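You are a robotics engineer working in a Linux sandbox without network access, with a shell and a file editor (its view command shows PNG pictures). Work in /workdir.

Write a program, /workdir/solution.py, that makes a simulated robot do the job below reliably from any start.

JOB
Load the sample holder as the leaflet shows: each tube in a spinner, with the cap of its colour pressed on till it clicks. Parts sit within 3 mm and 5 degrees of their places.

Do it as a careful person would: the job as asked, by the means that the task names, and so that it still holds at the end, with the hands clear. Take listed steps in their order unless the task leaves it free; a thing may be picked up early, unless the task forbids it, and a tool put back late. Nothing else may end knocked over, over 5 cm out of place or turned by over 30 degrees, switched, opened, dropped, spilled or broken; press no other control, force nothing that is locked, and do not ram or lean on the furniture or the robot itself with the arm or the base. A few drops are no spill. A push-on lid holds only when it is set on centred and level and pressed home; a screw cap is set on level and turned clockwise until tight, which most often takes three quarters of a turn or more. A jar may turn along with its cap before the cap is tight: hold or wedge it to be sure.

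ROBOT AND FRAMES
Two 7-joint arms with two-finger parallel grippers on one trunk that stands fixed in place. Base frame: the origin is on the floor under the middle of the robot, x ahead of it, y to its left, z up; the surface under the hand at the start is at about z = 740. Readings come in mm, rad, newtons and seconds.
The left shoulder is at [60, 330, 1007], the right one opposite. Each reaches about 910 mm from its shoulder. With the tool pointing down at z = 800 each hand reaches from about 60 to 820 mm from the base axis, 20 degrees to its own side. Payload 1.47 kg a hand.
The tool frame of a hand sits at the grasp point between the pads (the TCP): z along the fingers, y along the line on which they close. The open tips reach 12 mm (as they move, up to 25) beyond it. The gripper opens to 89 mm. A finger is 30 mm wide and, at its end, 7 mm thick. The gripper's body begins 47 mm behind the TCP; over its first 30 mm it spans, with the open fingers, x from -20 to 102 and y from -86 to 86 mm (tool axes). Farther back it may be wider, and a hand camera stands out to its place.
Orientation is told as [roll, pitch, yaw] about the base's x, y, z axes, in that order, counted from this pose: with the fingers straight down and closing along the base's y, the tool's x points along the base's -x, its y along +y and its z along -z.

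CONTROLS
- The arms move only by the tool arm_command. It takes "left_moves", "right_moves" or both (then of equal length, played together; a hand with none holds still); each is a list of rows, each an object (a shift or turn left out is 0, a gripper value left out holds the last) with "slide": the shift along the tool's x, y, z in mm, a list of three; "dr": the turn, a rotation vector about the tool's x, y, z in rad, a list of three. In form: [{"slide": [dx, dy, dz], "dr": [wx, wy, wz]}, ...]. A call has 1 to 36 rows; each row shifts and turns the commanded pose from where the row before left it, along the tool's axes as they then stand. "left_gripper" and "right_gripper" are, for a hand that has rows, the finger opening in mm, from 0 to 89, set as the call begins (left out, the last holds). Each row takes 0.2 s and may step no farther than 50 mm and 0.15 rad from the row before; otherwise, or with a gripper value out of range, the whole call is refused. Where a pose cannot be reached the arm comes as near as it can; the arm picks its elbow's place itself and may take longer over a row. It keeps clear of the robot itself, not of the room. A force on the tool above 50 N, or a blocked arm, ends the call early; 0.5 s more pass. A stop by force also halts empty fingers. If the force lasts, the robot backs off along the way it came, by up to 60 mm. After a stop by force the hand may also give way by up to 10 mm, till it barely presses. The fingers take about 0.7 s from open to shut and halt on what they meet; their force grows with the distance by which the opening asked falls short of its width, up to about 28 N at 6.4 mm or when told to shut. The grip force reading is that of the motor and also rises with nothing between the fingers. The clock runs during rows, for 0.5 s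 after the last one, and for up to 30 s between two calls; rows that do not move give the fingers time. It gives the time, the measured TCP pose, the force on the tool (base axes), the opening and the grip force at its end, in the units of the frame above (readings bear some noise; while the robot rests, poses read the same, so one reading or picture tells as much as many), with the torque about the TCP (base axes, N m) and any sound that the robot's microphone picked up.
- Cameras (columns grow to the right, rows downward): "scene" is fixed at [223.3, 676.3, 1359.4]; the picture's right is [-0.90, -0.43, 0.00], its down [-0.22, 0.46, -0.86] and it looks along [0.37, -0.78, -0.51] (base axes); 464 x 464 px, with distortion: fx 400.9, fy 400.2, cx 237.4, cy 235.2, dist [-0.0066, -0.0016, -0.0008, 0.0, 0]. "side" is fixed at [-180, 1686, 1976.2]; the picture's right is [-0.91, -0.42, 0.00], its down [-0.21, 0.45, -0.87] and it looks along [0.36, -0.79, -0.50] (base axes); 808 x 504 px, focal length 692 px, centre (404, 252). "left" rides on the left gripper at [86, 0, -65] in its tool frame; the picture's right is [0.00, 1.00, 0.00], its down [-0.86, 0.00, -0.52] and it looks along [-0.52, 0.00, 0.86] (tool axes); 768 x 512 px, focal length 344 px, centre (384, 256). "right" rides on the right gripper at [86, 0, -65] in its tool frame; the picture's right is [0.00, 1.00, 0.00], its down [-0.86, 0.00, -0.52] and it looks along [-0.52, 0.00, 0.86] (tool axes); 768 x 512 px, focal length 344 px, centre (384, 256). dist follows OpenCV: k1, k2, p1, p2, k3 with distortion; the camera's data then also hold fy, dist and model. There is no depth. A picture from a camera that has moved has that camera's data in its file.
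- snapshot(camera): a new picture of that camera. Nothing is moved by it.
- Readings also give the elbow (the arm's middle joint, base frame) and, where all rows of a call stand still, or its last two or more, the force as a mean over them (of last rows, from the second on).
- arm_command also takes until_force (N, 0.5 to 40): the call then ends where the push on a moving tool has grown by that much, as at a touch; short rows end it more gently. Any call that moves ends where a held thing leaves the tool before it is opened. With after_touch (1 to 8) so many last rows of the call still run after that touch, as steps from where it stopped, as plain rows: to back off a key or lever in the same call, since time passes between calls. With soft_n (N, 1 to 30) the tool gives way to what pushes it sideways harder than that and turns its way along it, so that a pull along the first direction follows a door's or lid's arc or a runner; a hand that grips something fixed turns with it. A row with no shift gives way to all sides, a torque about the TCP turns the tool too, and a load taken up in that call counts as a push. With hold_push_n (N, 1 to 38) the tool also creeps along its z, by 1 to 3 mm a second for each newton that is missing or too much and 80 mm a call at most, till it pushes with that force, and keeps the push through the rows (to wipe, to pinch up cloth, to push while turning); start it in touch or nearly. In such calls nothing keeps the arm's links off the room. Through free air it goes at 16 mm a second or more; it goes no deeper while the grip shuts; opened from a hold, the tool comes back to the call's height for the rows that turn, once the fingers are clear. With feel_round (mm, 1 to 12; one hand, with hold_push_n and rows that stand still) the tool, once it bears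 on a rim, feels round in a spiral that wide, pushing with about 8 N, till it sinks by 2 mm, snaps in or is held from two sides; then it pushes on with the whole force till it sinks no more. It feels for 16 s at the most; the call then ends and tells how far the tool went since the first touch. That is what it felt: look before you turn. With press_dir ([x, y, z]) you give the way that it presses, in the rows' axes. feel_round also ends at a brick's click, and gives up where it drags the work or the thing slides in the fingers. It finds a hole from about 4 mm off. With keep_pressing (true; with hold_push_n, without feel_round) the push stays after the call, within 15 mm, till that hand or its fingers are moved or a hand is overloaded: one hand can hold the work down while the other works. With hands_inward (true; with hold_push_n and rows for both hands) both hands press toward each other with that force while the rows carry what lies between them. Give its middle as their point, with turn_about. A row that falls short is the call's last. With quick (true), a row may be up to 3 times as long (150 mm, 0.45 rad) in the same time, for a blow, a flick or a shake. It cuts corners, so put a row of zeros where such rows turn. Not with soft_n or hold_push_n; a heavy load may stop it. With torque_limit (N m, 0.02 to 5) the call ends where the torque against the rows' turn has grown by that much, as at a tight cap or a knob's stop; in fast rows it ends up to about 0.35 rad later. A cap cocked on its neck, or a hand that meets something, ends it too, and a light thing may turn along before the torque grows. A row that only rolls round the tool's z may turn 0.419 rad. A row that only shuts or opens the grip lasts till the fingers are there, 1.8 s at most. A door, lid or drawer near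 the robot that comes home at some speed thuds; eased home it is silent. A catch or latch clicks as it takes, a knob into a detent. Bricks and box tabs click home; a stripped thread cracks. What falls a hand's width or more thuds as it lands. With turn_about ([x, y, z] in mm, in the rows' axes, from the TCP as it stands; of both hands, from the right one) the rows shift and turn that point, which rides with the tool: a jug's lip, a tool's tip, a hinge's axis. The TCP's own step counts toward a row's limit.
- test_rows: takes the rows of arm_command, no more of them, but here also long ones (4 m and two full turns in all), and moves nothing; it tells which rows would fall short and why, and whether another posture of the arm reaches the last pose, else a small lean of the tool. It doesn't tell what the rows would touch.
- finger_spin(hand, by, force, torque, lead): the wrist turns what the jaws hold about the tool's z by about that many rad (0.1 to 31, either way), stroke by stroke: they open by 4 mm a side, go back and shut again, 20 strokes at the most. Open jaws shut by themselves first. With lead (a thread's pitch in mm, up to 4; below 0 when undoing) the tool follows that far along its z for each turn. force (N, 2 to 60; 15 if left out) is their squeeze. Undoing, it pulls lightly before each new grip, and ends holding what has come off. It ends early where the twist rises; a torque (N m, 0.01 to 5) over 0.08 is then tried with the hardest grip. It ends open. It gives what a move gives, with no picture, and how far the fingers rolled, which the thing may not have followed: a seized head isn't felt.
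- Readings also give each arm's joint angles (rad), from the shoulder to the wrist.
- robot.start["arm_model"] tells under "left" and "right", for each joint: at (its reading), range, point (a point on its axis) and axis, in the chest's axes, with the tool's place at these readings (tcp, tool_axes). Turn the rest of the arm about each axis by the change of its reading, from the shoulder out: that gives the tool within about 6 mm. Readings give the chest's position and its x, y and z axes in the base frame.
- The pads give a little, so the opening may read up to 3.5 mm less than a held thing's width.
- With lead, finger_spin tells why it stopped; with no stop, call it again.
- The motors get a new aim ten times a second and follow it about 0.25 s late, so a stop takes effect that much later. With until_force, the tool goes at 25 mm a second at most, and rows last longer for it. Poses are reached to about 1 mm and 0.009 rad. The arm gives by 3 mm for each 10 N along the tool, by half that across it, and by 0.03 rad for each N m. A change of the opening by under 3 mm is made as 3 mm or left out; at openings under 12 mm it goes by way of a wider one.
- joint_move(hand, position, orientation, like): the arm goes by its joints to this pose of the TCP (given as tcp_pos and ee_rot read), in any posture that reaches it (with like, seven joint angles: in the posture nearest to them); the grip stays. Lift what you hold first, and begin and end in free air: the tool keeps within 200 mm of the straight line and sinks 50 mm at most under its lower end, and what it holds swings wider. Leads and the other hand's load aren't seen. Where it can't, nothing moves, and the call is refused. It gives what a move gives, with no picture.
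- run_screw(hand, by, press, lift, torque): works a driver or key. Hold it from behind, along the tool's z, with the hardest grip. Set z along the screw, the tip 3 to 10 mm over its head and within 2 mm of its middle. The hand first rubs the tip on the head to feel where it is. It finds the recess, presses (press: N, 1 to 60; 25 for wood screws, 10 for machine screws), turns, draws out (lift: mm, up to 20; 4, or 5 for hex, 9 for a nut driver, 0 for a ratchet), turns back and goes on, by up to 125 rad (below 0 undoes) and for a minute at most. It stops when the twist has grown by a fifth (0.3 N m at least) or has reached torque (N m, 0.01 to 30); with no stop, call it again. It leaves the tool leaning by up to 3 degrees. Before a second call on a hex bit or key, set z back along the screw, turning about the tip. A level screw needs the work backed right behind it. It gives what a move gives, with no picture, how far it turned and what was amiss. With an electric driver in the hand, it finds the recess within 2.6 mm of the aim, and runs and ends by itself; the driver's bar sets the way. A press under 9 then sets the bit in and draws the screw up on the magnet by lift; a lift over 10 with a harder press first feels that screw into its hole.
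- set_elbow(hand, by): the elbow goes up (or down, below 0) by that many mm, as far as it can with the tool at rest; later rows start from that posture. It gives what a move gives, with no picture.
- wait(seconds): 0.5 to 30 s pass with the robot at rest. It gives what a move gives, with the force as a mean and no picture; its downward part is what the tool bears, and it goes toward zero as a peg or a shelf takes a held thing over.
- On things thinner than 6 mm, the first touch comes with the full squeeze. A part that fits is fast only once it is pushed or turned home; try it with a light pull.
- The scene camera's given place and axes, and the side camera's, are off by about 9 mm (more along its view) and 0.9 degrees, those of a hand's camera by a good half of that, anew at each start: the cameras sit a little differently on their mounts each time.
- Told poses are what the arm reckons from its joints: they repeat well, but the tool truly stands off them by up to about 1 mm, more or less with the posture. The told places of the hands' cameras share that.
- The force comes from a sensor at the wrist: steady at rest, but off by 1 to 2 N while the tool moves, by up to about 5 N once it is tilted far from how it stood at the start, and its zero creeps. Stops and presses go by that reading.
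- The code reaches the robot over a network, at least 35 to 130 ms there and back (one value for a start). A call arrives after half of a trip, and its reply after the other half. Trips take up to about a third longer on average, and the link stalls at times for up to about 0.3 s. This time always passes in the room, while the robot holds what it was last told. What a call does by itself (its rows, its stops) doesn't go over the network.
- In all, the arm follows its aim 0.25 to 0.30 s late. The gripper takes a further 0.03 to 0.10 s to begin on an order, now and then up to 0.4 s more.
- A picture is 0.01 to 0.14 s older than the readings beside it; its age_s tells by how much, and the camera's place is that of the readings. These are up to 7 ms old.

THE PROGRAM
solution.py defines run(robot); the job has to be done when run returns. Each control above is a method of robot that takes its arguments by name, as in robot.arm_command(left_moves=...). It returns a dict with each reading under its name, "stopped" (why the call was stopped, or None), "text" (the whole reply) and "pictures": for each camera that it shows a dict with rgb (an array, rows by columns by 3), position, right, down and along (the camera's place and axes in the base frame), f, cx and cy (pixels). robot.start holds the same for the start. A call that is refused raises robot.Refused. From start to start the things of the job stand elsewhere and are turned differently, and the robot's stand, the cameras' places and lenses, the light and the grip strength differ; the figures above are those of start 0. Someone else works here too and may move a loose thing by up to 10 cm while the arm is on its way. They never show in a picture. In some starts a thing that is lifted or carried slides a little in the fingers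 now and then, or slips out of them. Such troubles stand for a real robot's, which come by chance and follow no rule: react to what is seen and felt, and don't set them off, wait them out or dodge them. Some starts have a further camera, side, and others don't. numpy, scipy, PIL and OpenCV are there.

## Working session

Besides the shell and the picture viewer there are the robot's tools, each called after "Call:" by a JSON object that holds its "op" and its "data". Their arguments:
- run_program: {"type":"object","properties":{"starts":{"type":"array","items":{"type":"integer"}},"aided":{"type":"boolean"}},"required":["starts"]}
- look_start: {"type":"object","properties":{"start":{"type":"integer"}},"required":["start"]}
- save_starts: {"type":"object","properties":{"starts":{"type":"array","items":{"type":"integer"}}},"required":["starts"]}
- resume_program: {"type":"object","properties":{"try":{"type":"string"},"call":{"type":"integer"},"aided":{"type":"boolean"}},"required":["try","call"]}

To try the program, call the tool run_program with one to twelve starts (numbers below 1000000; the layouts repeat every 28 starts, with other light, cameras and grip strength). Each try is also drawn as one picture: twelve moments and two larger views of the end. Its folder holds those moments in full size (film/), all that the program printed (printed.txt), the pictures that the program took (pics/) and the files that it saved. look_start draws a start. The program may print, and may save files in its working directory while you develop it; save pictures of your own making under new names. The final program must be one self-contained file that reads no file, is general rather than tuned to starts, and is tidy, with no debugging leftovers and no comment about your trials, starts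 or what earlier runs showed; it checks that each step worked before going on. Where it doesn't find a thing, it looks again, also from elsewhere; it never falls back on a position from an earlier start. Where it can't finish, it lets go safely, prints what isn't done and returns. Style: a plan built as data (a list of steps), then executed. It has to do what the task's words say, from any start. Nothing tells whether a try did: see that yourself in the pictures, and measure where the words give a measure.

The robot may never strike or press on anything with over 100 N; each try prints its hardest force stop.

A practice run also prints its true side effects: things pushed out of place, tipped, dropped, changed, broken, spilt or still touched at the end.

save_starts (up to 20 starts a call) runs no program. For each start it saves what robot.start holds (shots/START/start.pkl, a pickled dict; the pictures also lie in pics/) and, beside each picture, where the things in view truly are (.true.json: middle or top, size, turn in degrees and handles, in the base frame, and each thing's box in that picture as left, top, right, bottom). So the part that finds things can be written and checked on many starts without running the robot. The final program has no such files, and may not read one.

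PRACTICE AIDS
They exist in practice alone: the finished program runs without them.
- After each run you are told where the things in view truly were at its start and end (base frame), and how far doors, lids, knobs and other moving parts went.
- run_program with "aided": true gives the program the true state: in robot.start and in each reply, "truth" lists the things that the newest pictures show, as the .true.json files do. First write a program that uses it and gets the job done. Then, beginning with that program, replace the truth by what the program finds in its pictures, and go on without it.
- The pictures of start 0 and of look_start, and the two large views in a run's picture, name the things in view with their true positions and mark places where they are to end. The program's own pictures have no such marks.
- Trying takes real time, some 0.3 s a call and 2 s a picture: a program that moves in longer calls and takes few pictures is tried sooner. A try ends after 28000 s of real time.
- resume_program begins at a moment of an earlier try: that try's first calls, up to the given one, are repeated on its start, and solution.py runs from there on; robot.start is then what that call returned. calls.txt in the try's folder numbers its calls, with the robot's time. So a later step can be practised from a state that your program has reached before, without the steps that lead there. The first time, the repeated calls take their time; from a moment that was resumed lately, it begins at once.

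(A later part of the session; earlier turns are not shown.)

Call:
{"op": "run_program", "data": {"starts": [251,252,253,254,255,256]}}

```text
start 251: the program ran to its end; ended at 937 s after 581 calls; force stops 0; side effects: none; picture: runs/037_start251/film.png
truly, at the start (base frame, mm): spinner middle [713.0, -20.0, 767.0], turned 132.0 degrees; spinner middle [746.0, -94.0, 753.0], turned 153.0 degrees; spinner middle [606.0, 70.0, 779.0], turned 135.0 degrees; spinner middle [726.0, 100.0, 767.0], turned -128.0 degrees; red sample tube middle [694.0, 268.0, 841.0], turned -83.0 degrees; yellow sample tube middle [591.0, 255.0, 841.0], turned -83.0 degrees; blue sample tube middle [746.0, 275.0, 841.0], turned -83.0 degrees; green sample tube middle [643.0, 261.0, 841.0], turned -83.0 degrees; red cap middle [698.0, -13.0, 747.0], turned 91.0 degrees; yellow cap middle [641.0, -288.0, 747.0], turned 33.0 degrees; blue cap middle [557.0, -270.0, 747.0], turned -15.0 degrees; green cap middle [582.0, -91.0, 747.0], turned -114.0 degrees; spinner board middle [622.0, -179.0, 757.0], turned -90.0 degrees
truly, at the end (base frame, mm): spinner middle [645.0, 66.0, 816.0], turned -171.0 degrees; spinner middle [645.0, 119.0, 816.0], turned -92.0 degrees; spinner middle [645.0, 15.0, 816.0], turned 121.0 degrees; spinner middle [645.0, -37.0, 816.0], turned -150.0 degrees; red sample tube middle [644.0, 118.0, 841.0], turned -96.0 degrees; yellow sample tube middle [645.0, 66.0, 841.0], turned 9.0 degrees; blue sample tube middle [645.0, 15.0, 841.0], turned -107.0 degrees; green sample tube middle [645.0, -37.0, 841.0], turned -104.0 degrees; red cap middle [645.0, 118.0, 927.0], turned 109.0 degrees; yellow cap middle [645.0, 67.0, 927.0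], turned -86.0 degrees; blue cap middle [645.0, 15.0, 926.0], turned 94.0 degrees; green cap middle [645.0, -37.0, 927.0], turned -143.0 degrees; thumb nut middle [540.0, 510.0, 767.0], turned -90.0 degrees; thumb nut middle [540.0, 570.0, 767.0], turned -90.0 degrees
done: the holder is loaded

start 252: the program ran to its end; ended at 979 s after 610 calls; force stops 0; side effects: none; picture: runs/037_start252/film.png
truly, at the start (base frame, mm): spinner middle [741.0, -19.0, 767.0], turned -36.0 degrees; spinner middle [579.0, 125.0, 767.0], turned 139.0 degrees; spinner middle [512.0, -102.0, 767.0], turned 97.0 degrees; spinner middle [576.0, -90.0, 767.0], turned -39.0 degrees; red sample tube middle [734.0, 240.0, 841.0], turned -102.0 degrees; yellow sample tube middle [632.0, 261.0, 841.0], turned -102.0 degrees; blue sample tube middle [784.0, 229.0, 841.0], turned -102.0 degrees; green sample tube middle [683.0, 250.0, 841.0], turned -102.0 degrees; red cap middle [607.0, -288.0, 747.0], turned 38.0 degrees; yellow cap middle [457.0, -243.0, 747.0], turned 101.0 degrees; blue cap middle [740.0, -121.0, 747.0], turned -135.0 degrees; green cap middle [740.0, -175.0, 747.0], turned -164.0 degrees; thumb nut middle [540.0, 570.0, 767.0], turned -90.0 degrees; thumb nut middle [540.0, 510.0, 767.0], turned -90.0 degrees; thumb nut middle [605.0, 570.0, 767.0], turned -90.0 degrees; thumb nut middle [605.0, 510.0, 767.0], turned -90.0 degrees
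truly, at the end (base frame, mm): spinner middle [645.0, -38.0, 816.0], turned -11.0 degrees; spinner middle [645.0, 13.0, 816.0], turned 120.0 degrees; spinner middle [646.0, 118.0, 816.0], turned 122.0 degrees; spinner middle [645.0, 66.0, 816.0], turned -30.0 degrees; red sample tube middle [646.0, 118.0, 841.0], turned -118.0 degrees; yellow sample tube middle [646.0, 66.0, 841.0], turned -41.0 degrees; blue sample tube middle [644.0, 13.0, 841.0], turned -117.0 degrees; green sample tube middle [644.0, -38.0, 841.0], turned -132.0 degrees; red cap middle [645.0, 118.0, 927.0], turned 103.0 degrees; yellow cap middle [646.0, 66.0, 926.0], turned 147.0 degrees; blue cap middle [644.0, 13.0, 926.0], turned -120.0 degrees; green cap middle [645.0, -38.0, 927.0], turned 178.0 degrees; thumb nut middle [540.0, 510.0, 767.0], turned -90.0 degrees; thumb nut middle [540.0, 570.0, 767.0], turned -90.0 degrees
load cap 3 of 4: the red cap slipped out of the fingers
done: the holder is loaded

start 253: the program ran to its end; ended at 708 s after 462 calls; force stops 0; side effects: none; picture: runs/037_start253/film.png
truly, at the start (base frame, mm): spinner middle [782.0, -319.0, 767.0], turned 171.0 degrees; spinner middle [625.0, 104.0, 767.0], turned -125.0 degrees; spinner middle [600.0, -289.0, 767.0], turned -136.0 degrees; spinner middle [562.0, -160.0, 767.0], turned -31.0 degrees; red sample tube middle [655.0, 206.0, 841.0], turned -107.0 degrees; yellow sample tube middle [556.0, 236.0, 841.0], turned -107.0 degrees; blue sample tube middle [705.0, 190.0, 841.0], turned -107.0 degrees; green sample tube middle [605.0, 221.0, 841.0], turned -107.0 degrees; red cap middle [509.0, -176.0, 747.0], turned 18.0 degrees; yellow cap middle [536.0, -328.0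, 747.0], turned 122.0 degrees; blue cap middle [600.0, -67.0, 747.0], turned -165.0 degrees; green cap middle [618.0, -218.0, 759.0], turned -56.0 degrees; tube holder middle [630.0, 213.0, 766.0], turned -107.0 degrees; spinner board middle [680.0, -213.0, 757.0], turned -87.0 degrees
truly, at the end (base frame, mm): spinner middle [695.0, -87.0, 816.0], turned 178.0 degrees; spinner middle [695.0, -36.0, 816.0], turned -137.0 degrees; spinner middle [694.0, 16.0, 816.0], turned 30.0 degrees; spinner middle [695.0, 68.0, 816.0], turned 0.0 degrees; red sample tube middle [695.0, 68.0, 841.0], turned -122.0 degrees; yellow sample tube middle [695.0, 16.0, 841.0], turned -138.0 degrees; blue sample tube middle [694.0, -36.0, 841.0], turned -137.0 degrees; green sample tube middle [695.0, -87.0, 841.0], turned -123.0 degrees; red cap middle [696.0, 68.0, 927.0], turned 48.0 degrees; yellow cap middle [695.0, 17.0, 927.0], turned -89.0 degrees; blue cap middle [695.0, -36.0, 927.0], turned -119.0 degrees; green cap middle [695.0, -87.0, 926.0], turned -28.0 degrees; thumb nut middle [590.0, 460.0, 767.0], turned -90.0 degrees
done: the holder is loaded

start 254: the program ran to its end; ended at 709 s after 461 calls; force stops 0; side effects: none; picture: runs/037_start254/film.png
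truly, at the start (base frame, mm): spinner middle [582.0, -299.0, 767.0], turned -38.0 degrees; spinner middle [529.0, -97.0, 767.0], turned 81.0 degrees; spinner middle [506.0, 17.0, 767.0], turned 147.0 degrees; spinner middle [564.0, -52.0, 767.0], turned 1.0 degrees; red sample tube middle [642.0, 276.0, 841.0], turned -85.0 degrees; yellow sample tube middle [538.0, 267.0, 841.0], turned -85.0 degrees; blue sample tube middle [693.0, 281.0, 841.0], turned -85.0 degrees; green sample tube middle [590.0, 272.0, 841.0], turned -85.0 degrees; red cap middle [561.0, 81.0, 747.0], turned -106.0 degrees; yellow cap middle [737.0, -29.0, 747.0], turned 144.0 degrees; blue cap middle [497.0, -272.0, 747.0], turned 23.0 degrees; green cap middle [666.0, -249.0, 759.0], turned -80.0 degrees; tube holder middle [616.0, 274.0, 766.0], turned -85.0 degrees; thumb nut middle [540.0, 510.0, 767.0], turned -90.0 degrees; spinner board middle [633.0, -226.0, 757.0], turned -91.0 degrees; thumb nut middle [605.0, 510.0, 767.0], turned -90.0 degrees
truly, at the end (base frame, mm): spinner middle [645.0, -37.0, 816.0], turned 59.0 degrees; spinner middle [644.0, 66.0, 816.0], turned 122.0 degrees; spinner middle [646.0, 118.0, 816.0], turned -150.0 degrees; spinner middle [645.0, 14.0, 816.0], turned 41.0 degrees; red sample tube middle [645.0, 118.0, 841.0], turned -98.0 degrees; yellow sample tube middle [645.0, 66.0, 841.0], turned 6.0 degrees; blue sample tube middle [645.0, 14.0, 841.0], turned -113.0 degrees; green sample tube middle [645.0, -37.0, 841.0], turned 154.0 degrees; red cap middle [645.0, 119.0, 927.0], turned -105.0 degrees; yellow cap middle [645.0, 66.0, 926.0], turned 143.0 degrees; blue cap middle [645.0, 14.0, 927.0], turned -81.0 degrees; green cap middle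 [645.0, -37.0, 926.0], turned 9.0 degrees; thumb nut middle [540.0, 510.0, 767.0], turned -90.0 degrees; thumb nut middle [540.0, 570.0, 767.0], turned -90.0 degrees; tube holder middle [616.0, 274.0, 766.0], turned -85.0 degrees
done: the holder is loaded

start 255: the program ran to its end; ended at 834 s after 508 calls; force stops 0; side effects: none; picture: runs/037_start255/film.png
truly, at the start (base frame, mm): spinner middle [730.0, 19.0, 767.0], turned -149.0 degrees; spinner middle [722.0, -94.0, 767.0], turned 157.0 degrees; spinner middle [563.0, 40.0, 767.0], turned -38.0 degrees; spinner middle [738.0, -149.0, 767.0], turned 52.0 degrees; red sample tube middle [672.0, 263.0, 841.0], turned -89.0 degrees; yellow sample tube middle [568.0, 261.0, 841.0], turned -89.0 degrees; blue sample tube middle [724.0, 263.0, 841.0], turned -89.0 degrees; green sample tube middle [620.0, 262.0, 841.0], turned -89.0 degrees; red cap middle [585.0, -87.0, 747.0], turned 17.0 degrees; yellow cap middle [487.0, -255.0, 747.0], turned -60.0 degrees; blue cap middle [657.0, -107.0, 747.0], turned 78.0 degrees; green cap middle [764.0, -232.0, 747.0], turned -67.0 degrees; tube holder middle [646.0, 262.0, 766.0], turned -89.0 degrees; spinner board middle [639.0, -225.0, 757.0], turned -68.0 degrees; thumb nut middle [540.0, 510.0, 767.0], turned -90.0 degrees
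truly, at the end (base frame, mm): spinner middle [645.0, 13.0, 816.0], turned -150.0 degrees; spinner middle [645.0, 66.0, 816.0], turned -180.0 degrees; spinner middle [645.0, 118.0, 816.0], turned 5.0 degrees; spinner middle [645.0, -38.0, 816.0], turned 73.0 degrees; red sample tube middle [645.0, 118.0, 841.0], turned -104.0 degrees; yellow sample tube middle [644.0, 67.0, 841.0], turned 1.0 degrees; blue sample tube middle [645.0, 13.0, 841.0], turned -104.0 degrees; green sample tube middle [644.0, -38.0, 841.0], turned -45.0 degrees; red cap middle [645.0, 118.0, 926.0], turned 32.0 degrees; yellow cap middle [644.0, 67.0, 926.0], turned -13.0 degrees; blue cap middle [646.0, 13.0, 927.0], turned 64.0 degrees; green cap middle [644.0, -38.0, 926.0], turned 99.0 degrees; thumb nut middle [540.0, 510.0, 767.0], turned -90.0 degrees; thumb nut middle [540.0, 570.0, 767.0], turned -90.0 degrees
done: the holder is loaded

start 256: the program ran to its end; ended at 706 s after 467 calls; force stops 0; side effects: none; picture: runs/037_start256/film.png
truly, at the start (base frame, mm): spinner middle [488.0, -148.0, 767.0], turned -107.0 degrees; spinner middle [706.0, 103.0, 767.0], turned -22.0 degrees; spinner middle [698.0, 159.0, 767.0], turned 164.0 degrees; spinner middle [730.0, -17.0, 767.0], turned -82.0 degrees; red sample tube middle [643.0, 270.0, 841.0], turned -123.0 degrees; yellow sample tube middle [556.0, 327.0, 841.0], turned -123.0 degrees; blue sample tube middle [687.0, 241.0, 841.0], turned -123.0 degrees; green sample tube middle [600.0, 298.0, 841.0], turned -123.0 degrees; red cap middle [561.0, -22.0, 747.0], turned -53.0 degrees; yellow cap middle [713.0, 41.0, 747.0], turned -20.0 degrees; blue cap middle [525.0, 23.0, 747.0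], turned -60.0 degrees; green cap middle [490.0, 0.0, 747.0], turned -49.0 degrees; spinner board middle [615.0, -180.0, 757.0], turned -90.0 degrees; thumb nut middle [540.0, 570.0, 767.0], turned -90.0 degrees; thumb nut middle [540.0, 510.0, 767.0], turned -90.0 degrees; thumb nut middle [605.0, 570.0, 767.0], turned -90.0 degrees
truly, at the end (base frame, mm): spinner middle [645.0, 118.0, 816.0], turned -83.0 degrees; spinner middle [645.0, 14.0, 816.0], turned -41.0 degrees; spinner middle [645.0, 66.0, 816.0], turned 148.0 degrees; spinner middle [645.0, -38.0, 816.0], turned -63.0 degrees; red sample tube middle [645.0, 118.0, 841.0], turned -138.0 degrees; yellow sample tube middle [646.0, 65.0, 841.0], turned -34.0 degrees; blue sample tube middle [645.0, 14.0, 841.0], turned -138.0 degrees; green sample tube middle [644.0, -38.0, 841.0], turned 117.0 degrees; red cap middle [645.0, 118.0, 927.0], turned -38.0 degrees; yellow cap middle [646.0, 65.0, 926.0], turned -5.0 degrees; blue cap middle [646.0, 14.0, 927.0], turned -135.0 degrees; green cap middle [645.0, -38.0, 927.0], turned 26.0 degrees; thumb nut middle [540.0, 510.0, 767.0], turned -90.0 degrees; thumb nut middle [540.0, 570.0, 767.0], turned -90.0 degrees
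done: the holder is loaded
```

```bash
cd /workdir; md5sum solution.py
```

```text
4cd9b7002f0233117743c0d9dd199088  solution.py
```

Call:
{"op": "run_program", "data": {"starts": [257,258,259,260,261]}}

```text
start 257: the program ran to its end; ended at 671 s after 467 calls; force stops 0; side effects: none; picture: runs/038_start257/film.png
truly, at the start (base frame, mm): spinner middle [457.0, -30.0, 767.0], turned -132.0 degrees; spinner middle [734.0, 157.0, 767.0], turned 124.0 degrees; spinner middle [580.0, 163.0, 767.0], turned -52.0 degrees; spinner middle [473.0, -128.0, 767.0], turned 132.0 degrees; red sample tube middle [776.0, 255.0, 841.0], turned -80.0 degrees; yellow sample tube middle [673.0, 237.0, 841.0], turned -80.0 degrees; blue sample tube middle [827.0, 265.0, 841.0], turned -80.0 degrees; green sample tube middle [724.0, 246.0, 841.0], turned -80.0 degrees; red cap middle [750.0, -109.0, 747.0], turned -143.0 degrees; yellow cap middle [732.0, -216.0, 747.0], turned -8.0 degrees; blue cap middle [567.0, -28.0, 747.0], turned -166.0 degrees; green cap middle [552.0, -181.0, 759.0], turned 64.0 degrees; spinner board middle [615.0, -180.0, 757.0], turned -90.0 degrees; thumb nut middle [540.0, 510.0, 767.0], turned -90.0 degrees
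truly, at the end (base frame, mm): spinner middle [645.0, 118.0, 816.0], turned -67.0 degrees; spinner middle [645.0, -37.0, 816.0], turned 120.0 degrees; spinner middle [644.0, 14.0, 816.0], turned -62.0 degrees; spinner middle [645.0, 66.0, 816.0], turned 177.0 degrees; red sample tube middle [645.0, 117.0, 841.0], turned -95.0 degrees; yellow sample tube middle [644.0, 65.0, 841.0], turned -94.0 degrees; blue sample tube middle [645.0, 14.0, 841.0], turned -124.0 degrees; green sample tube middle [645.0, -37.0, 841.0], turned -109.0 degrees; red cap middle [645.0, 117.0, 926.0], turned -144.0 degrees; yellow cap middle [644.0, 65.0, 926.0], turned 8.0 degrees; blue cap middle [646.0, 15.0, 927.0], turned -166.0 degrees; green cap middle [645.0, -37.0, 926.0], turned 81.0 degrees; thumb nut middle [540.0, 510.0, 767.0], turned -90.0 degrees; thumb nut middle [540.0, 570.0, 767.0], turned -90.0 degrees
done: the holder is loaded

start 258: the program ran to its end; ended at 745 s after 487 calls; force stops 0; side effects: none; picture: runs/038_start258/film.png
truly, at the start (base frame, mm): spinner middle [551.0, -23.0, 767.0], turned -76.0 degrees; spinner middle [601.0, -298.0, 767.0], turned 124.0 degrees; spinner middle [752.0, 69.0, 767.0], turned -19.0 degrees; spinner middle [509.0, -282.0, 767.0], turned -63.0 degrees; red sample tube middle [594.0, 246.0, 841.0], turned -72.0 degrees; yellow sample tube middle [495.0, 214.0, 841.0], turned -72.0 degrees; blue sample tube middle [643.0, 262.0, 841.0], turned -72.0 degrees; green sample tube middle [544.0, 230.0, 841.0], turned -72.0 degrees; red cap middle [738.0, -248.0, 747.0], turned 168.0 degrees; yellow cap middle [697.0, -80.0, 747.0], turned -75.0 degrees; blue cap middle [452.0, -79.0, 747.0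], turned 122.0 degrees; green cap middle [440.0, -210.0, 747.0], turned 92.0 degrees; tube holder middle [569.0, 238.0, 766.0], turned -72.0 degrees; spinner board middle [615.0, -180.0, 757.0], turned -90.0 degrees; thumb nut middle [540.0, 510.0, 767.0], turned -90.0 degrees
truly, at the end (base frame, mm): spinner middle [645.0, 67.0, 816.0], turned -1.0 degrees; spinner middle [645.0, 15.0, 816.0], turned -120.0 degrees; spinner middle [645.0, -37.0, 816.0], turned -31.0 degrees; spinner middle [645.0, 119.0, 816.0], turned 120.0 degrees; red sample tube middle [645.0, 119.0, 841.0], turned -177.0 degrees; yellow sample tube middle [644.0, 66.0, 841.0], turned 18.0 degrees; blue sample tube middle [646.0, 15.0, 841.0], turned -87.0 degrees; green sample tube middle [644.0, -37.0, 841.0], turned -100.0 degrees; red cap middle [645.0, 119.0, 927.0], turned -147.0 degrees; yellow cap middle [644.0, 67.0, 927.0], turned -103.0 degrees; blue cap middle [645.0, 15.0, 926.0], turned -119.0 degrees; green cap middle [645.0, -37.0, 927.0], turned 138.0 degrees; thumb nut middle [540.0, 510.0, 767.0], turned -90.0 degrees; tube holder middle [569.0, 238.0, 766.0], turned -72.0 degrees; thumb nut middle [540.0, 570.0, 767.0], turned -90.0 degrees
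done: the holder is loaded

start 259: the program ran to its end; ended at 858 s after 534 calls; force stops 0; side effects: none; picture: runs/038_start259/film.png
truly, at the start (base frame, mm): spinner middle [493.0, 132.0, 767.0], turned 54.0 degrees; spinner middle [705.0, 45.0, 767.0], turned 169.0 degrees; spinner middle [563.0, 6.0, 767.0], turned 44.0 degrees; spinner middle [669.0, -299.0, 767.0], turned -89.0 degrees; red sample tube middle [765.0, 263.0, 841.0], turned -85.0 degrees; yellow sample tube middle [661.0, 254.0, 841.0], turned -85.0 degrees; blue sample tube middle [816.0, 268.0, 841.0], turned -85.0 degrees; green sample tube middle [713.0, 259.0, 841.0], turned -85.0 degrees; red cap middle [500.0, 85.0, 747.0], turned -39.0 degrees; yellow cap middle [516.0, -187.0, 759.0], turned -37.0 degrees; blue cap middle [574.0, 53.0, 747.0], turned -71.0 degrees; green cap middle [490.0, -150.0, 759.0], turned 0.0 degrees; spinner board middle [536.0, -195.0, 757.0], turned -97.0 degrees
truly, at the end (base frame, mm): spinner middle [645.0, 118.0, 816.0], turned 98.0 degrees; spinner middle [645.0, -38.0, 816.0], turned 169.0 degrees; spinner middle [644.0, 67.0, 816.0], turned 120.0 degrees; spinner middle [645.0, 14.0, 816.0], turned 20.0 degrees; red sample tube middle [645.0, 118.0, 841.0], turned -100.0 degrees; yellow sample tube middle [644.0, 66.0, 841.0], turned -102.0 degrees; blue sample tube middle [645.0, 14.0, 841.0], turned -100.0 degrees; green sample tube middle [645.0, -38.0, 841.0], turned -113.0 degrees; red cap middle [644.0, 117.0, 927.0], turned -25.0 degrees; yellow cap middle [645.0, 66.0, 927.0], turned -7.0 degrees; blue cap middle [645.0, 12.0, 927.0], turned -73.0 degrees; green cap middle [645.0, -39.0, 927.0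], turned -75.0 degrees; spinner board middle [536.0, -195.0, 757.0], turned -97.0 degrees; thumb nut middle [540.0, 510.0, 767.0], turned -90.0 degrees; thumb nut middle [540.0, 570.0, 767.0], turned -90.0 degrees
bring out what the spinners would hem in: the fingers shut to 0 mm, not on the green cap
done: the holder is loaded

start 260: the program ran to its end; ended at 680 s after 472 calls; force stops 0; side effects: none; picture: runs/038_start260/film.png
truly, at the start (base frame, mm): spinner middle [524.0, -41.0, 767.0], turned 140.0 degrees; spinner middle [731.0, 56.0, 767.0], turned 23.0 degrees; spinner middle [595.0, -293.0, 767.0], turned -154.0 degrees; spinner middle [709.0, -308.0, 767.0], turned -100.0 degrees; red sample tube middle [768.0, 237.0, 841.0], turned -104.0 degrees; yellow sample tube middle [667.0, 263.0, 841.0], turned -104.0 degrees; blue sample tube middle [818.0, 224.0, 841.0], turned -104.0 degrees; green sample tube middle [717.0, 250.0, 841.0], turned -104.0 degrees; red cap middle [516.0, 56.0, 747.0], turned 8.0 degrees; yellow cap middle [553.0, -264.0, 759.0], turned 127.0 degrees; blue cap middle [591.0, 48.0, 747.0], turned -70.0 degrees; green cap middle [556.0, 1.0, 747.0], turned 46.0 degrees; spinner board middle [651.0, -225.0, 757.0], turned -99.0 degrees; thumb nut middle [540.0, 570.0, 767.0], turned -90.0 degrees; thumb nut middle [540.0, 510.0, 767.0], turned -90.0 degrees; thumb nut middle [605.0, 570.0, 767.0], turned -90.0 degrees
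truly, at the end (base frame, mm): spinner middle [645.0, 119.0, 816.0], turned -159.0 degrees; spinner middle [645.0, -37.0, 816.0], turned 8.0 degrees; spinner middle [645.0, 66.0, 816.0], turned 120.0 degrees; spinner middle [644.0, 14.0, 816.0], turned -60.0 degrees; red sample tube middle [645.0, 119.0, 841.0], turned -119.0 degrees; yellow sample tube middle [644.0, 66.0, 841.0], turned -120.0 degrees; blue sample tube middle [644.0, 14.0, 841.0], turned -149.0 degrees; green sample tube middle [645.0, -37.0, 841.0], turned -134.0 degrees; red cap middle [645.0, 119.0, 926.0], turned 23.0 degrees; yellow cap middle [645.0, 66.0, 927.0], turned -98.0 degrees; blue cap middle [644.0, 14.0, 926.0], turned -70.0 degrees; green cap middle [645.0, -38.0, 927.0], turned 61.0 degrees; thumb nut middle [540.0, 510.0, 767.0], turned -90.0 degrees; thumb nut middle [540.0, 570.0, 767.0], turned -90.0 degrees
done: the holder is loaded

start 261: the program ran to its end; ended at 904 s after 596 calls; force stops 0; side effects: none; picture: runs/038_start261/film.png
truly, at the start (base frame, mm): spinner middle [505.0, 20.0, 767.0], turned -94.0 degrees; spinner middle [749.0, -387.0, 767.0], turned 50.0 degrees; spinner middle [477.0, -370.0, 767.0], turned -126.0 degrees; spinner middle [495.0, -26.0, 767.0], turned -117.0 degrees; red sample tube middle [705.0, 158.0, 841.0], turned -87.0 degrees; yellow sample tube middle [601.0, 153.0, 841.0], turned -87.0 degrees; blue sample tube middle [757.0, 160.0, 841.0], turned -87.0 degrees; green sample tube middle [653.0, 156.0, 841.0], turned -87.0 degrees; red cap middle [547.0, -65.0, 747.0], turned -107.0 degrees; yellow cap middle [592.0, -145.0, 747.0], turned -156.0 degrees; blue cap middle [720.0, -64.0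, 747.0], turned -14.0 degrees; green cap middle [545.0, -382.0, 747.0], turned 153.0 degrees; thumb nut middle [540.0, 410.0, 767.0], turned -90.0 degrees; spinner board middle [532.0, -229.0, 757.0], turned -115.0 degrees; thumb nut middle [605.0, 410.0, 767.0], turned -90.0 degrees; thumb nut middle [540.0, 470.0, 767.0], turned -90.0 degrees
truly, at the end (base frame, mm): spinner middle [645.0, -86.0, 816.0], turned -30.0 degrees; spinner middle [645.0, -138.0, 816.0], turned 79.0 degrees; spinner middle [645.0, 18.0, 816.0], turned 174.0 degrees; spinner middle [644.0, -34.0, 816.0], turned -60.0 degrees; red sample tube middle [645.0, 18.0, 841.0], turned -103.0 degrees; yellow sample tube middle [644.0, -34.0, 841.0], turned -101.0 degrees; blue sample tube middle [645.0, -86.0, 841.0], turned -117.0 degrees; green sample tube middle [644.0, -138.0, 841.0], turned -131.0 degrees; red cap middle [645.0, 18.0, 926.0], turned -141.0 degrees; yellow cap middle [644.0, -34.0, 927.0], turned 168.0 degrees; blue cap middle [646.0, -85.0, 927.0], turned -7.0 degrees; green cap middle [644.0, -138.0, 926.0], turned -172.0 degrees; thumb nut middle [540.0, 410.0, 767.0], turned -90.0 degrees; thumb nut middle [540.0, 470.0, 767.0], turned -90.0 degrees; spinner board middle [532.0, -229.0, 757.0], turned -115.0 degrees; thumb nut middle [605.0, 410.0, 767.0], turned -90.0 degrees
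load spinner 3 of 4: the spinner slipped out of the fingers
done: the holder is loaded
```

Call:
{"op": "run_program", "data": {"starts": [262,263,264,265,266]}}

```text
start 262: the program ran to its end; ended at 794 s after 530 calls; force stops 0; side effects: none; picture: runs/039_start262/film.png
truly, at the start (base frame, mm): spinner middle [517.0, 130.0, 767.0], turned 142.0 degrees; spinner middle [743.0, -251.0, 767.0], turned -130.0 degrees; spinner middle [565.0, -297.0, 767.0], turned 161.0 degrees; spinner middle [725.0, 63.0, 753.0], turned -95.0 degrees; red sample tube middle [678.0, 237.0, 841.0], turned -115.0 degrees; yellow sample tube middle [583.0, 281.0, 841.0], turned -115.0 degrees; blue sample tube middle [725.0, 215.0, 841.0], turned -115.0 degrees; green sample tube middle [631.0, 259.0, 841.0], turned -115.0 degrees; red cap middle [490.0, 63.0, 747.0], turned -93.0 degrees; yellow cap middle [520.0, 33.0, 747.0], turned -109.0 degrees; blue cap middle [740.0, 32.0, 747.0], turned 178.0 degrees; green cap middle [571.0, 73.0, 747.0], turned 73.0 degrees; spinner board middle [615.0, -180.0, 757.0], turned -90.0 degrees; tube holder middle [654.0, 248.0, 766.0], turned -115.0 degrees; thumb nut middle [540.0, 510.0, 767.0], turned -90.0 degrees; thumb nut middle [605.0, 510.0, 767.0], turned -90.0 degrees
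truly, at the end (base frame, mm): spinner middle [645.0, 66.0, 816.0], turned 130.0 degrees; spinner middle [645.0, -38.0, 816.0], turned -119.0 degrees; spinner middle [646.0, 14.0, 816.0], turned -92.0 degrees; spinner middle [644.0, 118.0, 816.0], turned 60.0 degrees; red sample tube middle [645.0, 118.0, 841.0], turned -130.0 degrees; yellow sample tube middle [645.0, 66.0, 841.0], turned -18.0 degrees; blue sample tube middle [646.0, 14.0, 841.0], turned -130.0 degrees; green sample tube middle [645.0, -37.0, 841.0], turned 151.0 degrees; red cap middle [645.0, 118.0, 926.0], turned -78.0 degrees; yellow cap middle [645.0, 66.0, 927.0], turned -94.0 degrees; blue cap middle [646.0, 14.0, 926.0], turned -46.0 degrees; green cap middle [645.0, -37.0, 926.0], turned 73.0 degrees; thumb nut middle [540.0, 510.0, 767.0], turned -90.0 degrees; thumb nut middle [540.0, 570.0, 767.0], turned -90.0 degrees
done: the holder is loaded

start 263: the program ran to its end; ended at 700 s after 478 calls; force stops 0; side effects: none; picture: runs/039_start263/film.png
truly, at the start (base frame, mm): spinner middle [734.0, 19.0, 767.0], turned -117.0 degrees; spinner middle [521.0, 88.0, 767.0], turned 105.0 degrees; spinner middle [749.0, -146.0, 767.0], turned 160.0 degrees; spinner middle [749.0, 79.0, 767.0], turned 8.0 degrees; red sample tube middle [684.0, 250.0, 841.0], turned -85.0 degrees; yellow sample tube middle [580.0, 241.0, 841.0], turned -85.0 degrees; blue sample tube middle [736.0, 254.0, 841.0], turned -85.0 degrees; green sample tube middle [632.0, 246.0, 841.0], turned -85.0 degrees; red cap middle [541.0, -278.0, 747.0], turned -135.0 degrees; yellow cap middle [713.0, 109.0, 747.0], turned -168.0 degrees; blue cap middle [532.0, 39.0, 747.0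], turned 88.0 degrees; green cap middle [578.0, 41.0, 747.0], turned 30.0 degrees; spinner board middle [615.0, -180.0, 757.0], turned -90.0 degrees; tube holder middle [658.0, 248.0, 766.0], turned -85.0 degrees; thumb nut middle [540.0, 510.0, 767.0], turned -90.0 degrees
truly, at the end (base frame, mm): spinner middle [645.0, 66.0, 816.0], turned -116.0 degrees; spinner middle [645.0, 118.0, 816.0], turned 150.0 degrees; spinner middle [645.0, -38.0, 816.0], turned -179.0 degrees; spinner middle [645.0, 14.0, 816.0], turned -11.0 degrees; red sample tube middle [645.0, 118.0, 841.0], turned -102.0 degrees; yellow sample tube middle [645.0, 66.0, 841.0], turned 5.0 degrees; blue sample tube middle [646.0, 14.0, 841.0], turned -100.0 degrees; green sample tube middle [645.0, -38.0, 841.0], turned -175.0 degrees; red cap middle [645.0, 118.0, 926.0], turned 98.0 degrees; yellow cap middle [645.0, 66.0, 926.0], turned -123.0 degrees; blue cap middle [646.0, 14.0, 926.0], turned 28.0 degrees; green cap middle [645.0, -38.0, 927.0], turned 32.0 degrees; thumb nut middle [540.0, 510.0, 767.0], turned -90.0 degrees; thumb nut middle [540.0, 570.0, 767.0], turned -90.0 degrees
done: the holder is loaded

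start 264: the program ran to its end; ended at 692 s after 464 calls; force stops 0; side effects: none; picture: runs/039_start264/film.png
truly, at the start (base frame, mm): spinner middle [441.0, -200.0, 767.0], turned 81.0 degrees; spinner middle [733.0, 44.0, 767.0], turned -123.0 degrees; spinner middle [674.0, -171.0, 779.0], turned -111.0 degrees; spinner middle [573.0, 57.0, 767.0], turned -162.0 degrees; red sample tube middle [778.0, 206.0, 841.0], turned -106.0 degrees; yellow sample tube middle [678.0, 234.0, 841.0], turned -106.0 degrees; blue sample tube middle [828.0, 191.0, 841.0], turned -106.0 degrees; green sample tube middle [728.0, 220.0, 841.0], turned -106.0 degrees; red cap middle [585.0, -328.0, 747.0], turned 144.0 degrees; yellow cap middle [492.0, -50.0, 747.0], turned 169.0 degrees; blue cap middle [644.0, -257.0, 759.0], turned 102.0 degrees; green cap middle [490.0, -296.0, 747.0], turned -42.0 degrees; spinner board middle [632.0, -234.0, 757.0], turned -70.0 degrees
truly, at the end (base frame, mm): spinner middle [645.0, 69.0, 816.0], turned 120.0 degrees; spinner middle [645.0, -87.0, 816.0], turned -136.0 degrees; spinner middle [645.0, -36.0, 816.0], turned -120.0 degrees; spinner middle [645.0, 16.0, 816.0], turned -155.0 degrees; red sample tube middle [645.0, 69.0, 841.0], turned -120.0 degrees; yellow sample tube middle [645.0, 16.0, 841.0], turned -122.0 degrees; blue sample tube middle [645.0, -36.0, 841.0], turned -121.0 degrees; green sample tube middle [645.0, -87.0, 841.0], turned -136.0 degrees; red cap middle [645.0, 69.0, 926.0], turned -127.0 degrees; yellow cap middle [645.0, 16.0, 926.0], turned 79.0 degrees; blue cap middle [645.0, -35.0, 927.0], turned -139.0 degrees; green cap middle [645.0, -87.0, 927.0], turned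 -116.0 degrees; thumb nut middle [540.0, 460.0, 767.0], turned -90.0 degrees; thumb nut middle [540.0, 520.0, 767.0], turned -90.0 degrees; thumb nut middle [605.0, 460.0, 767.0], turned -90.0 degrees
done: the holder is loaded

start 265: the program ran to its end; ended at 700 s after 463 calls; force stops 0; side effects: none; picture: runs/039_start265/film.png
truly, at the start (base frame, mm): spinner middle [593.0, -49.0, 767.0], turned 68.0 degrees; spinner middle [591.0, -101.0, 767.0], turned 26.0 degrees; spinner middle [748.0, -386.0, 767.0], turned -72.0 degrees; spinner middle [732.0, -63.0, 767.0], turned 136.0 degrees; red sample tube middle [645.0, 157.0, 841.0], turned -84.0 degrees; yellow sample tube middle [542.0, 146.0, 841.0], turned -84.0 degrees; blue sample tube middle [697.0, 163.0, 841.0], turned -84.0 degrees; green sample tube middle [594.0, 152.0, 841.0], turned -84.0 degrees; red cap middle [599.0, -377.0, 747.0], turned 165.0 degrees; yellow cap middle [737.0, -114.0, 747.0], turned 149.0 degrees; blue cap middle [487.0, -398.0, 747.0], turned -116.0 degrees; green cap middle [743.0, -337.0, 747.0], turned -43.0 degrees; spinner board middle [615.0, -280.0, 757.0], turned -90.0 degrees; tube holder middle [620.0, 154.0, 766.0], turned -84.0 degrees; thumb nut middle [540.0, 410.0, 767.0], turned -90.0 degrees
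truly, at the end (base frame, mm): spinner middle [645.0, -34.0, 816.0], turned 66.0 degrees; spinner middle [645.0, 18.0, 816.0], turned 42.0 degrees; spinner middle [645.0, -138.0, 816.0], turned -37.0 degrees; spinner middle [645.0, -86.0, 816.0], turned 134.0 degrees; red sample tube middle [644.0, 18.0, 841.0], turned -100.0 degrees; yellow sample tube middle [645.0, -34.0, 841.0], turned -100.0 degrees; blue sample tube middle [645.0, -86.0, 841.0], turned -115.0 degrees; green sample tube middle [644.0, -138.0, 841.0], turned -98.0 degrees; red cap middle [644.0, 18.0, 926.0], turned 75.0 degrees; yellow cap middle [645.0, -33.0, 927.0], turned 126.0 degrees; blue cap middle [645.0, -86.0, 926.0], turned -177.0 degrees; green cap middle [644.0, -138.0, 926.0], turned -27.0 degrees; thumb nut middle [540.0, 410.0, 767.0], turned -90.0 degrees; thumb nut middle [540.0, 470.0, 767.0], turned -90.0 degrees; thumb nut middle [605.0, 410.0, 767.0], turned -90.0 degrees; thumb nut middle [605.0, 470.0, 767.0], turned -90.0 degrees
done: the holder is loaded

start 266: the program ran to its end; ended at 902 s after 557 calls; force stops 0; side effects: none; picture: runs/039_start266/film.png
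truly, at the start (base frame, mm): spinner middle [724.0, -169.0, 767.0], turned -25.0 degrees; spinner middle [549.0, -50.0, 752.0], turned 88.0 degrees; spinner middle [453.0, -174.0, 753.0], turned -77.0 degrees; spinner middle [558.0, -153.0, 752.0], turned 98.0 degrees; red sample tube middle [647.0, 137.0, 841.0], turned -78.0 degrees; yellow sample tube middle [545.0, 115.0, 841.0], turned -78.0 degrees; blue sample tube middle [698.0, 148.0, 841.0], turned -78.0 degrees; green sample tube middle [596.0, 126.0, 841.0], turned -78.0 degrees; red cap middle [457.0, -131.0, 747.0], turned 32.0 degrees; yellow cap middle [534.0, -93.0, 747.0], turned 172.0 degrees; blue cap middle [460.0, -285.0, 747.0], turned 131.0 degrees; green cap middle [588.0, -208.0, 747.0], turned 12.0 degrees; tube holder middle [621.0, 132.0, 766.0], turned -78.0 degrees; thumb nut middle [540.0, 410.0, 767.0], turned -90.0 degrees; spinner board middle [615.0, -280.0, 757.0], turned -90.0 degrees; thumb nut middle [605.0, 410.0, 767.0], turned -90.0 degrees
truly, at the end (base frame, mm): spinner middle [645.0, -138.0, 816.0], turned -10.0 degrees; spinner middle [645.0, -34.0, 816.0], turned 76.0 degrees; spinner middle [645.0, 18.0, 816.0], turned 177.0 degrees; spinner middle [645.0, -86.0, 816.0], turned 28.0 degrees; red sample tube middle [645.0, 17.0, 841.0], turned -93.0 degrees; yellow sample tube middle [645.0, -34.0, 841.0], turned -94.0 degrees; blue sample tube middle [645.0, -86.0, 841.0], turned -92.0 degrees; green sample tube middle [645.0, -138.0, 841.0], turned -107.0 degrees; red cap middle [644.0, 18.0, 927.0], turned 92.0 degrees; yellow cap middle [645.0, -34.0, 927.0], turned 173.0 degrees; blue cap middle [645.0, -86.0, 926.0], turned 56.0 degrees; green cap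 middle [645.0, -138.0, 926.0], turned 12.0 degrees; thumb nut middle [540.0, 410.0, 767.0], turned -90.0 degrees; thumb nut middle [540.0, 470.0, 767.0], turned -90.0 degrees; thumb nut middle [605.0, 410.0, 767.0], turned -90.0 degrees; thumb nut middle [605.0, 470.0, 767.0], turned -90.0 degrees
done: the holder is loaded
```

```bash
cd /workdir; head -5 runs/039_start266/calls.txt | cut -c1-300; for d in runs/03[5-9]_*; do echo "$d snap=$(grep -c -i -E 'snap[^s]|click' $d/calls.txt) thud=$(grep -c -i thud $d/calls.txt) crack=$(grep -c -i crack $d/calls.txt) same=$(cmp -s $d/solution.py solution.py && echo y)"; done
```

```text
1 1.8 s joint_move
2 3.5 s arm_command
3 5.4 s joint_move
4 6.5 s wait
5 6.7 s snapshot
runs/035_start239 snap=0 thud=0 crack=0 same=y
runs/035_start240 snap=0 thud=0 crack=0 same=y
runs/035_start241 snap=0 thud=0 crack=0 same=y
runs/035_start242 snap=0 thud=0 crack=0 same=y
runs/035_start243 snap=0 thud=0 crack=0 same=y
runs/035_start244 snap=0 thud=0 crack=0 same=y
runs/036_start245 snap=0 thud=0 crack=0 same=y
runs/036_start246 snap=0 thud=0 crack=0 same=y
runs/036_start247 snap=0 thud=0 crack=0 same=y
runs/036_start248 snap=0 thud=0 crack=0 same=y
runs/036_start249 snap=0 thud=0 crack=0 same=y
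runs/036_start250 snap=0 thud=0 crack=0 same=y
runs/037_start251 snap=0 thud=0 crack=0 same=y
runs/037_start252 snap=0 thud=0 crack=0 same=y
runs/037_start253 snap=0 thud=0 crack=0 same=y
runs/037_start254 snap=0 thud=0 crack=0 same=y
runs/037_start255 snap=0 thud=0 crack=0 same=y
runs/037_start256 snap=0 thud=0 crack=0 same=y
runs/038_start257 snap=0 thud=0 crack=0 same=y
runs/038_start258 snap=0 thud=0 crack=0 same=y
runs/038_start259 snap=0 thud=0 crack=0 same=y
runs/038_start260 snap=0 thud=0 crack=0 same=y
runs/038_start261 snap=0 thud=0 crack=0 same=y
runs/039_start262 snap=0 thud=0 crack=0 same=y
runs/039_start263 snap=0 thud=0 crack=0 same=y
runs/039_start264 snap=0 thud=0 crack=0 same=y
runs/039_start265 snap=0 thud=0 crack=0 same=y
runs/039_start266 snap=0 thud=0 crack=0 same=y
```

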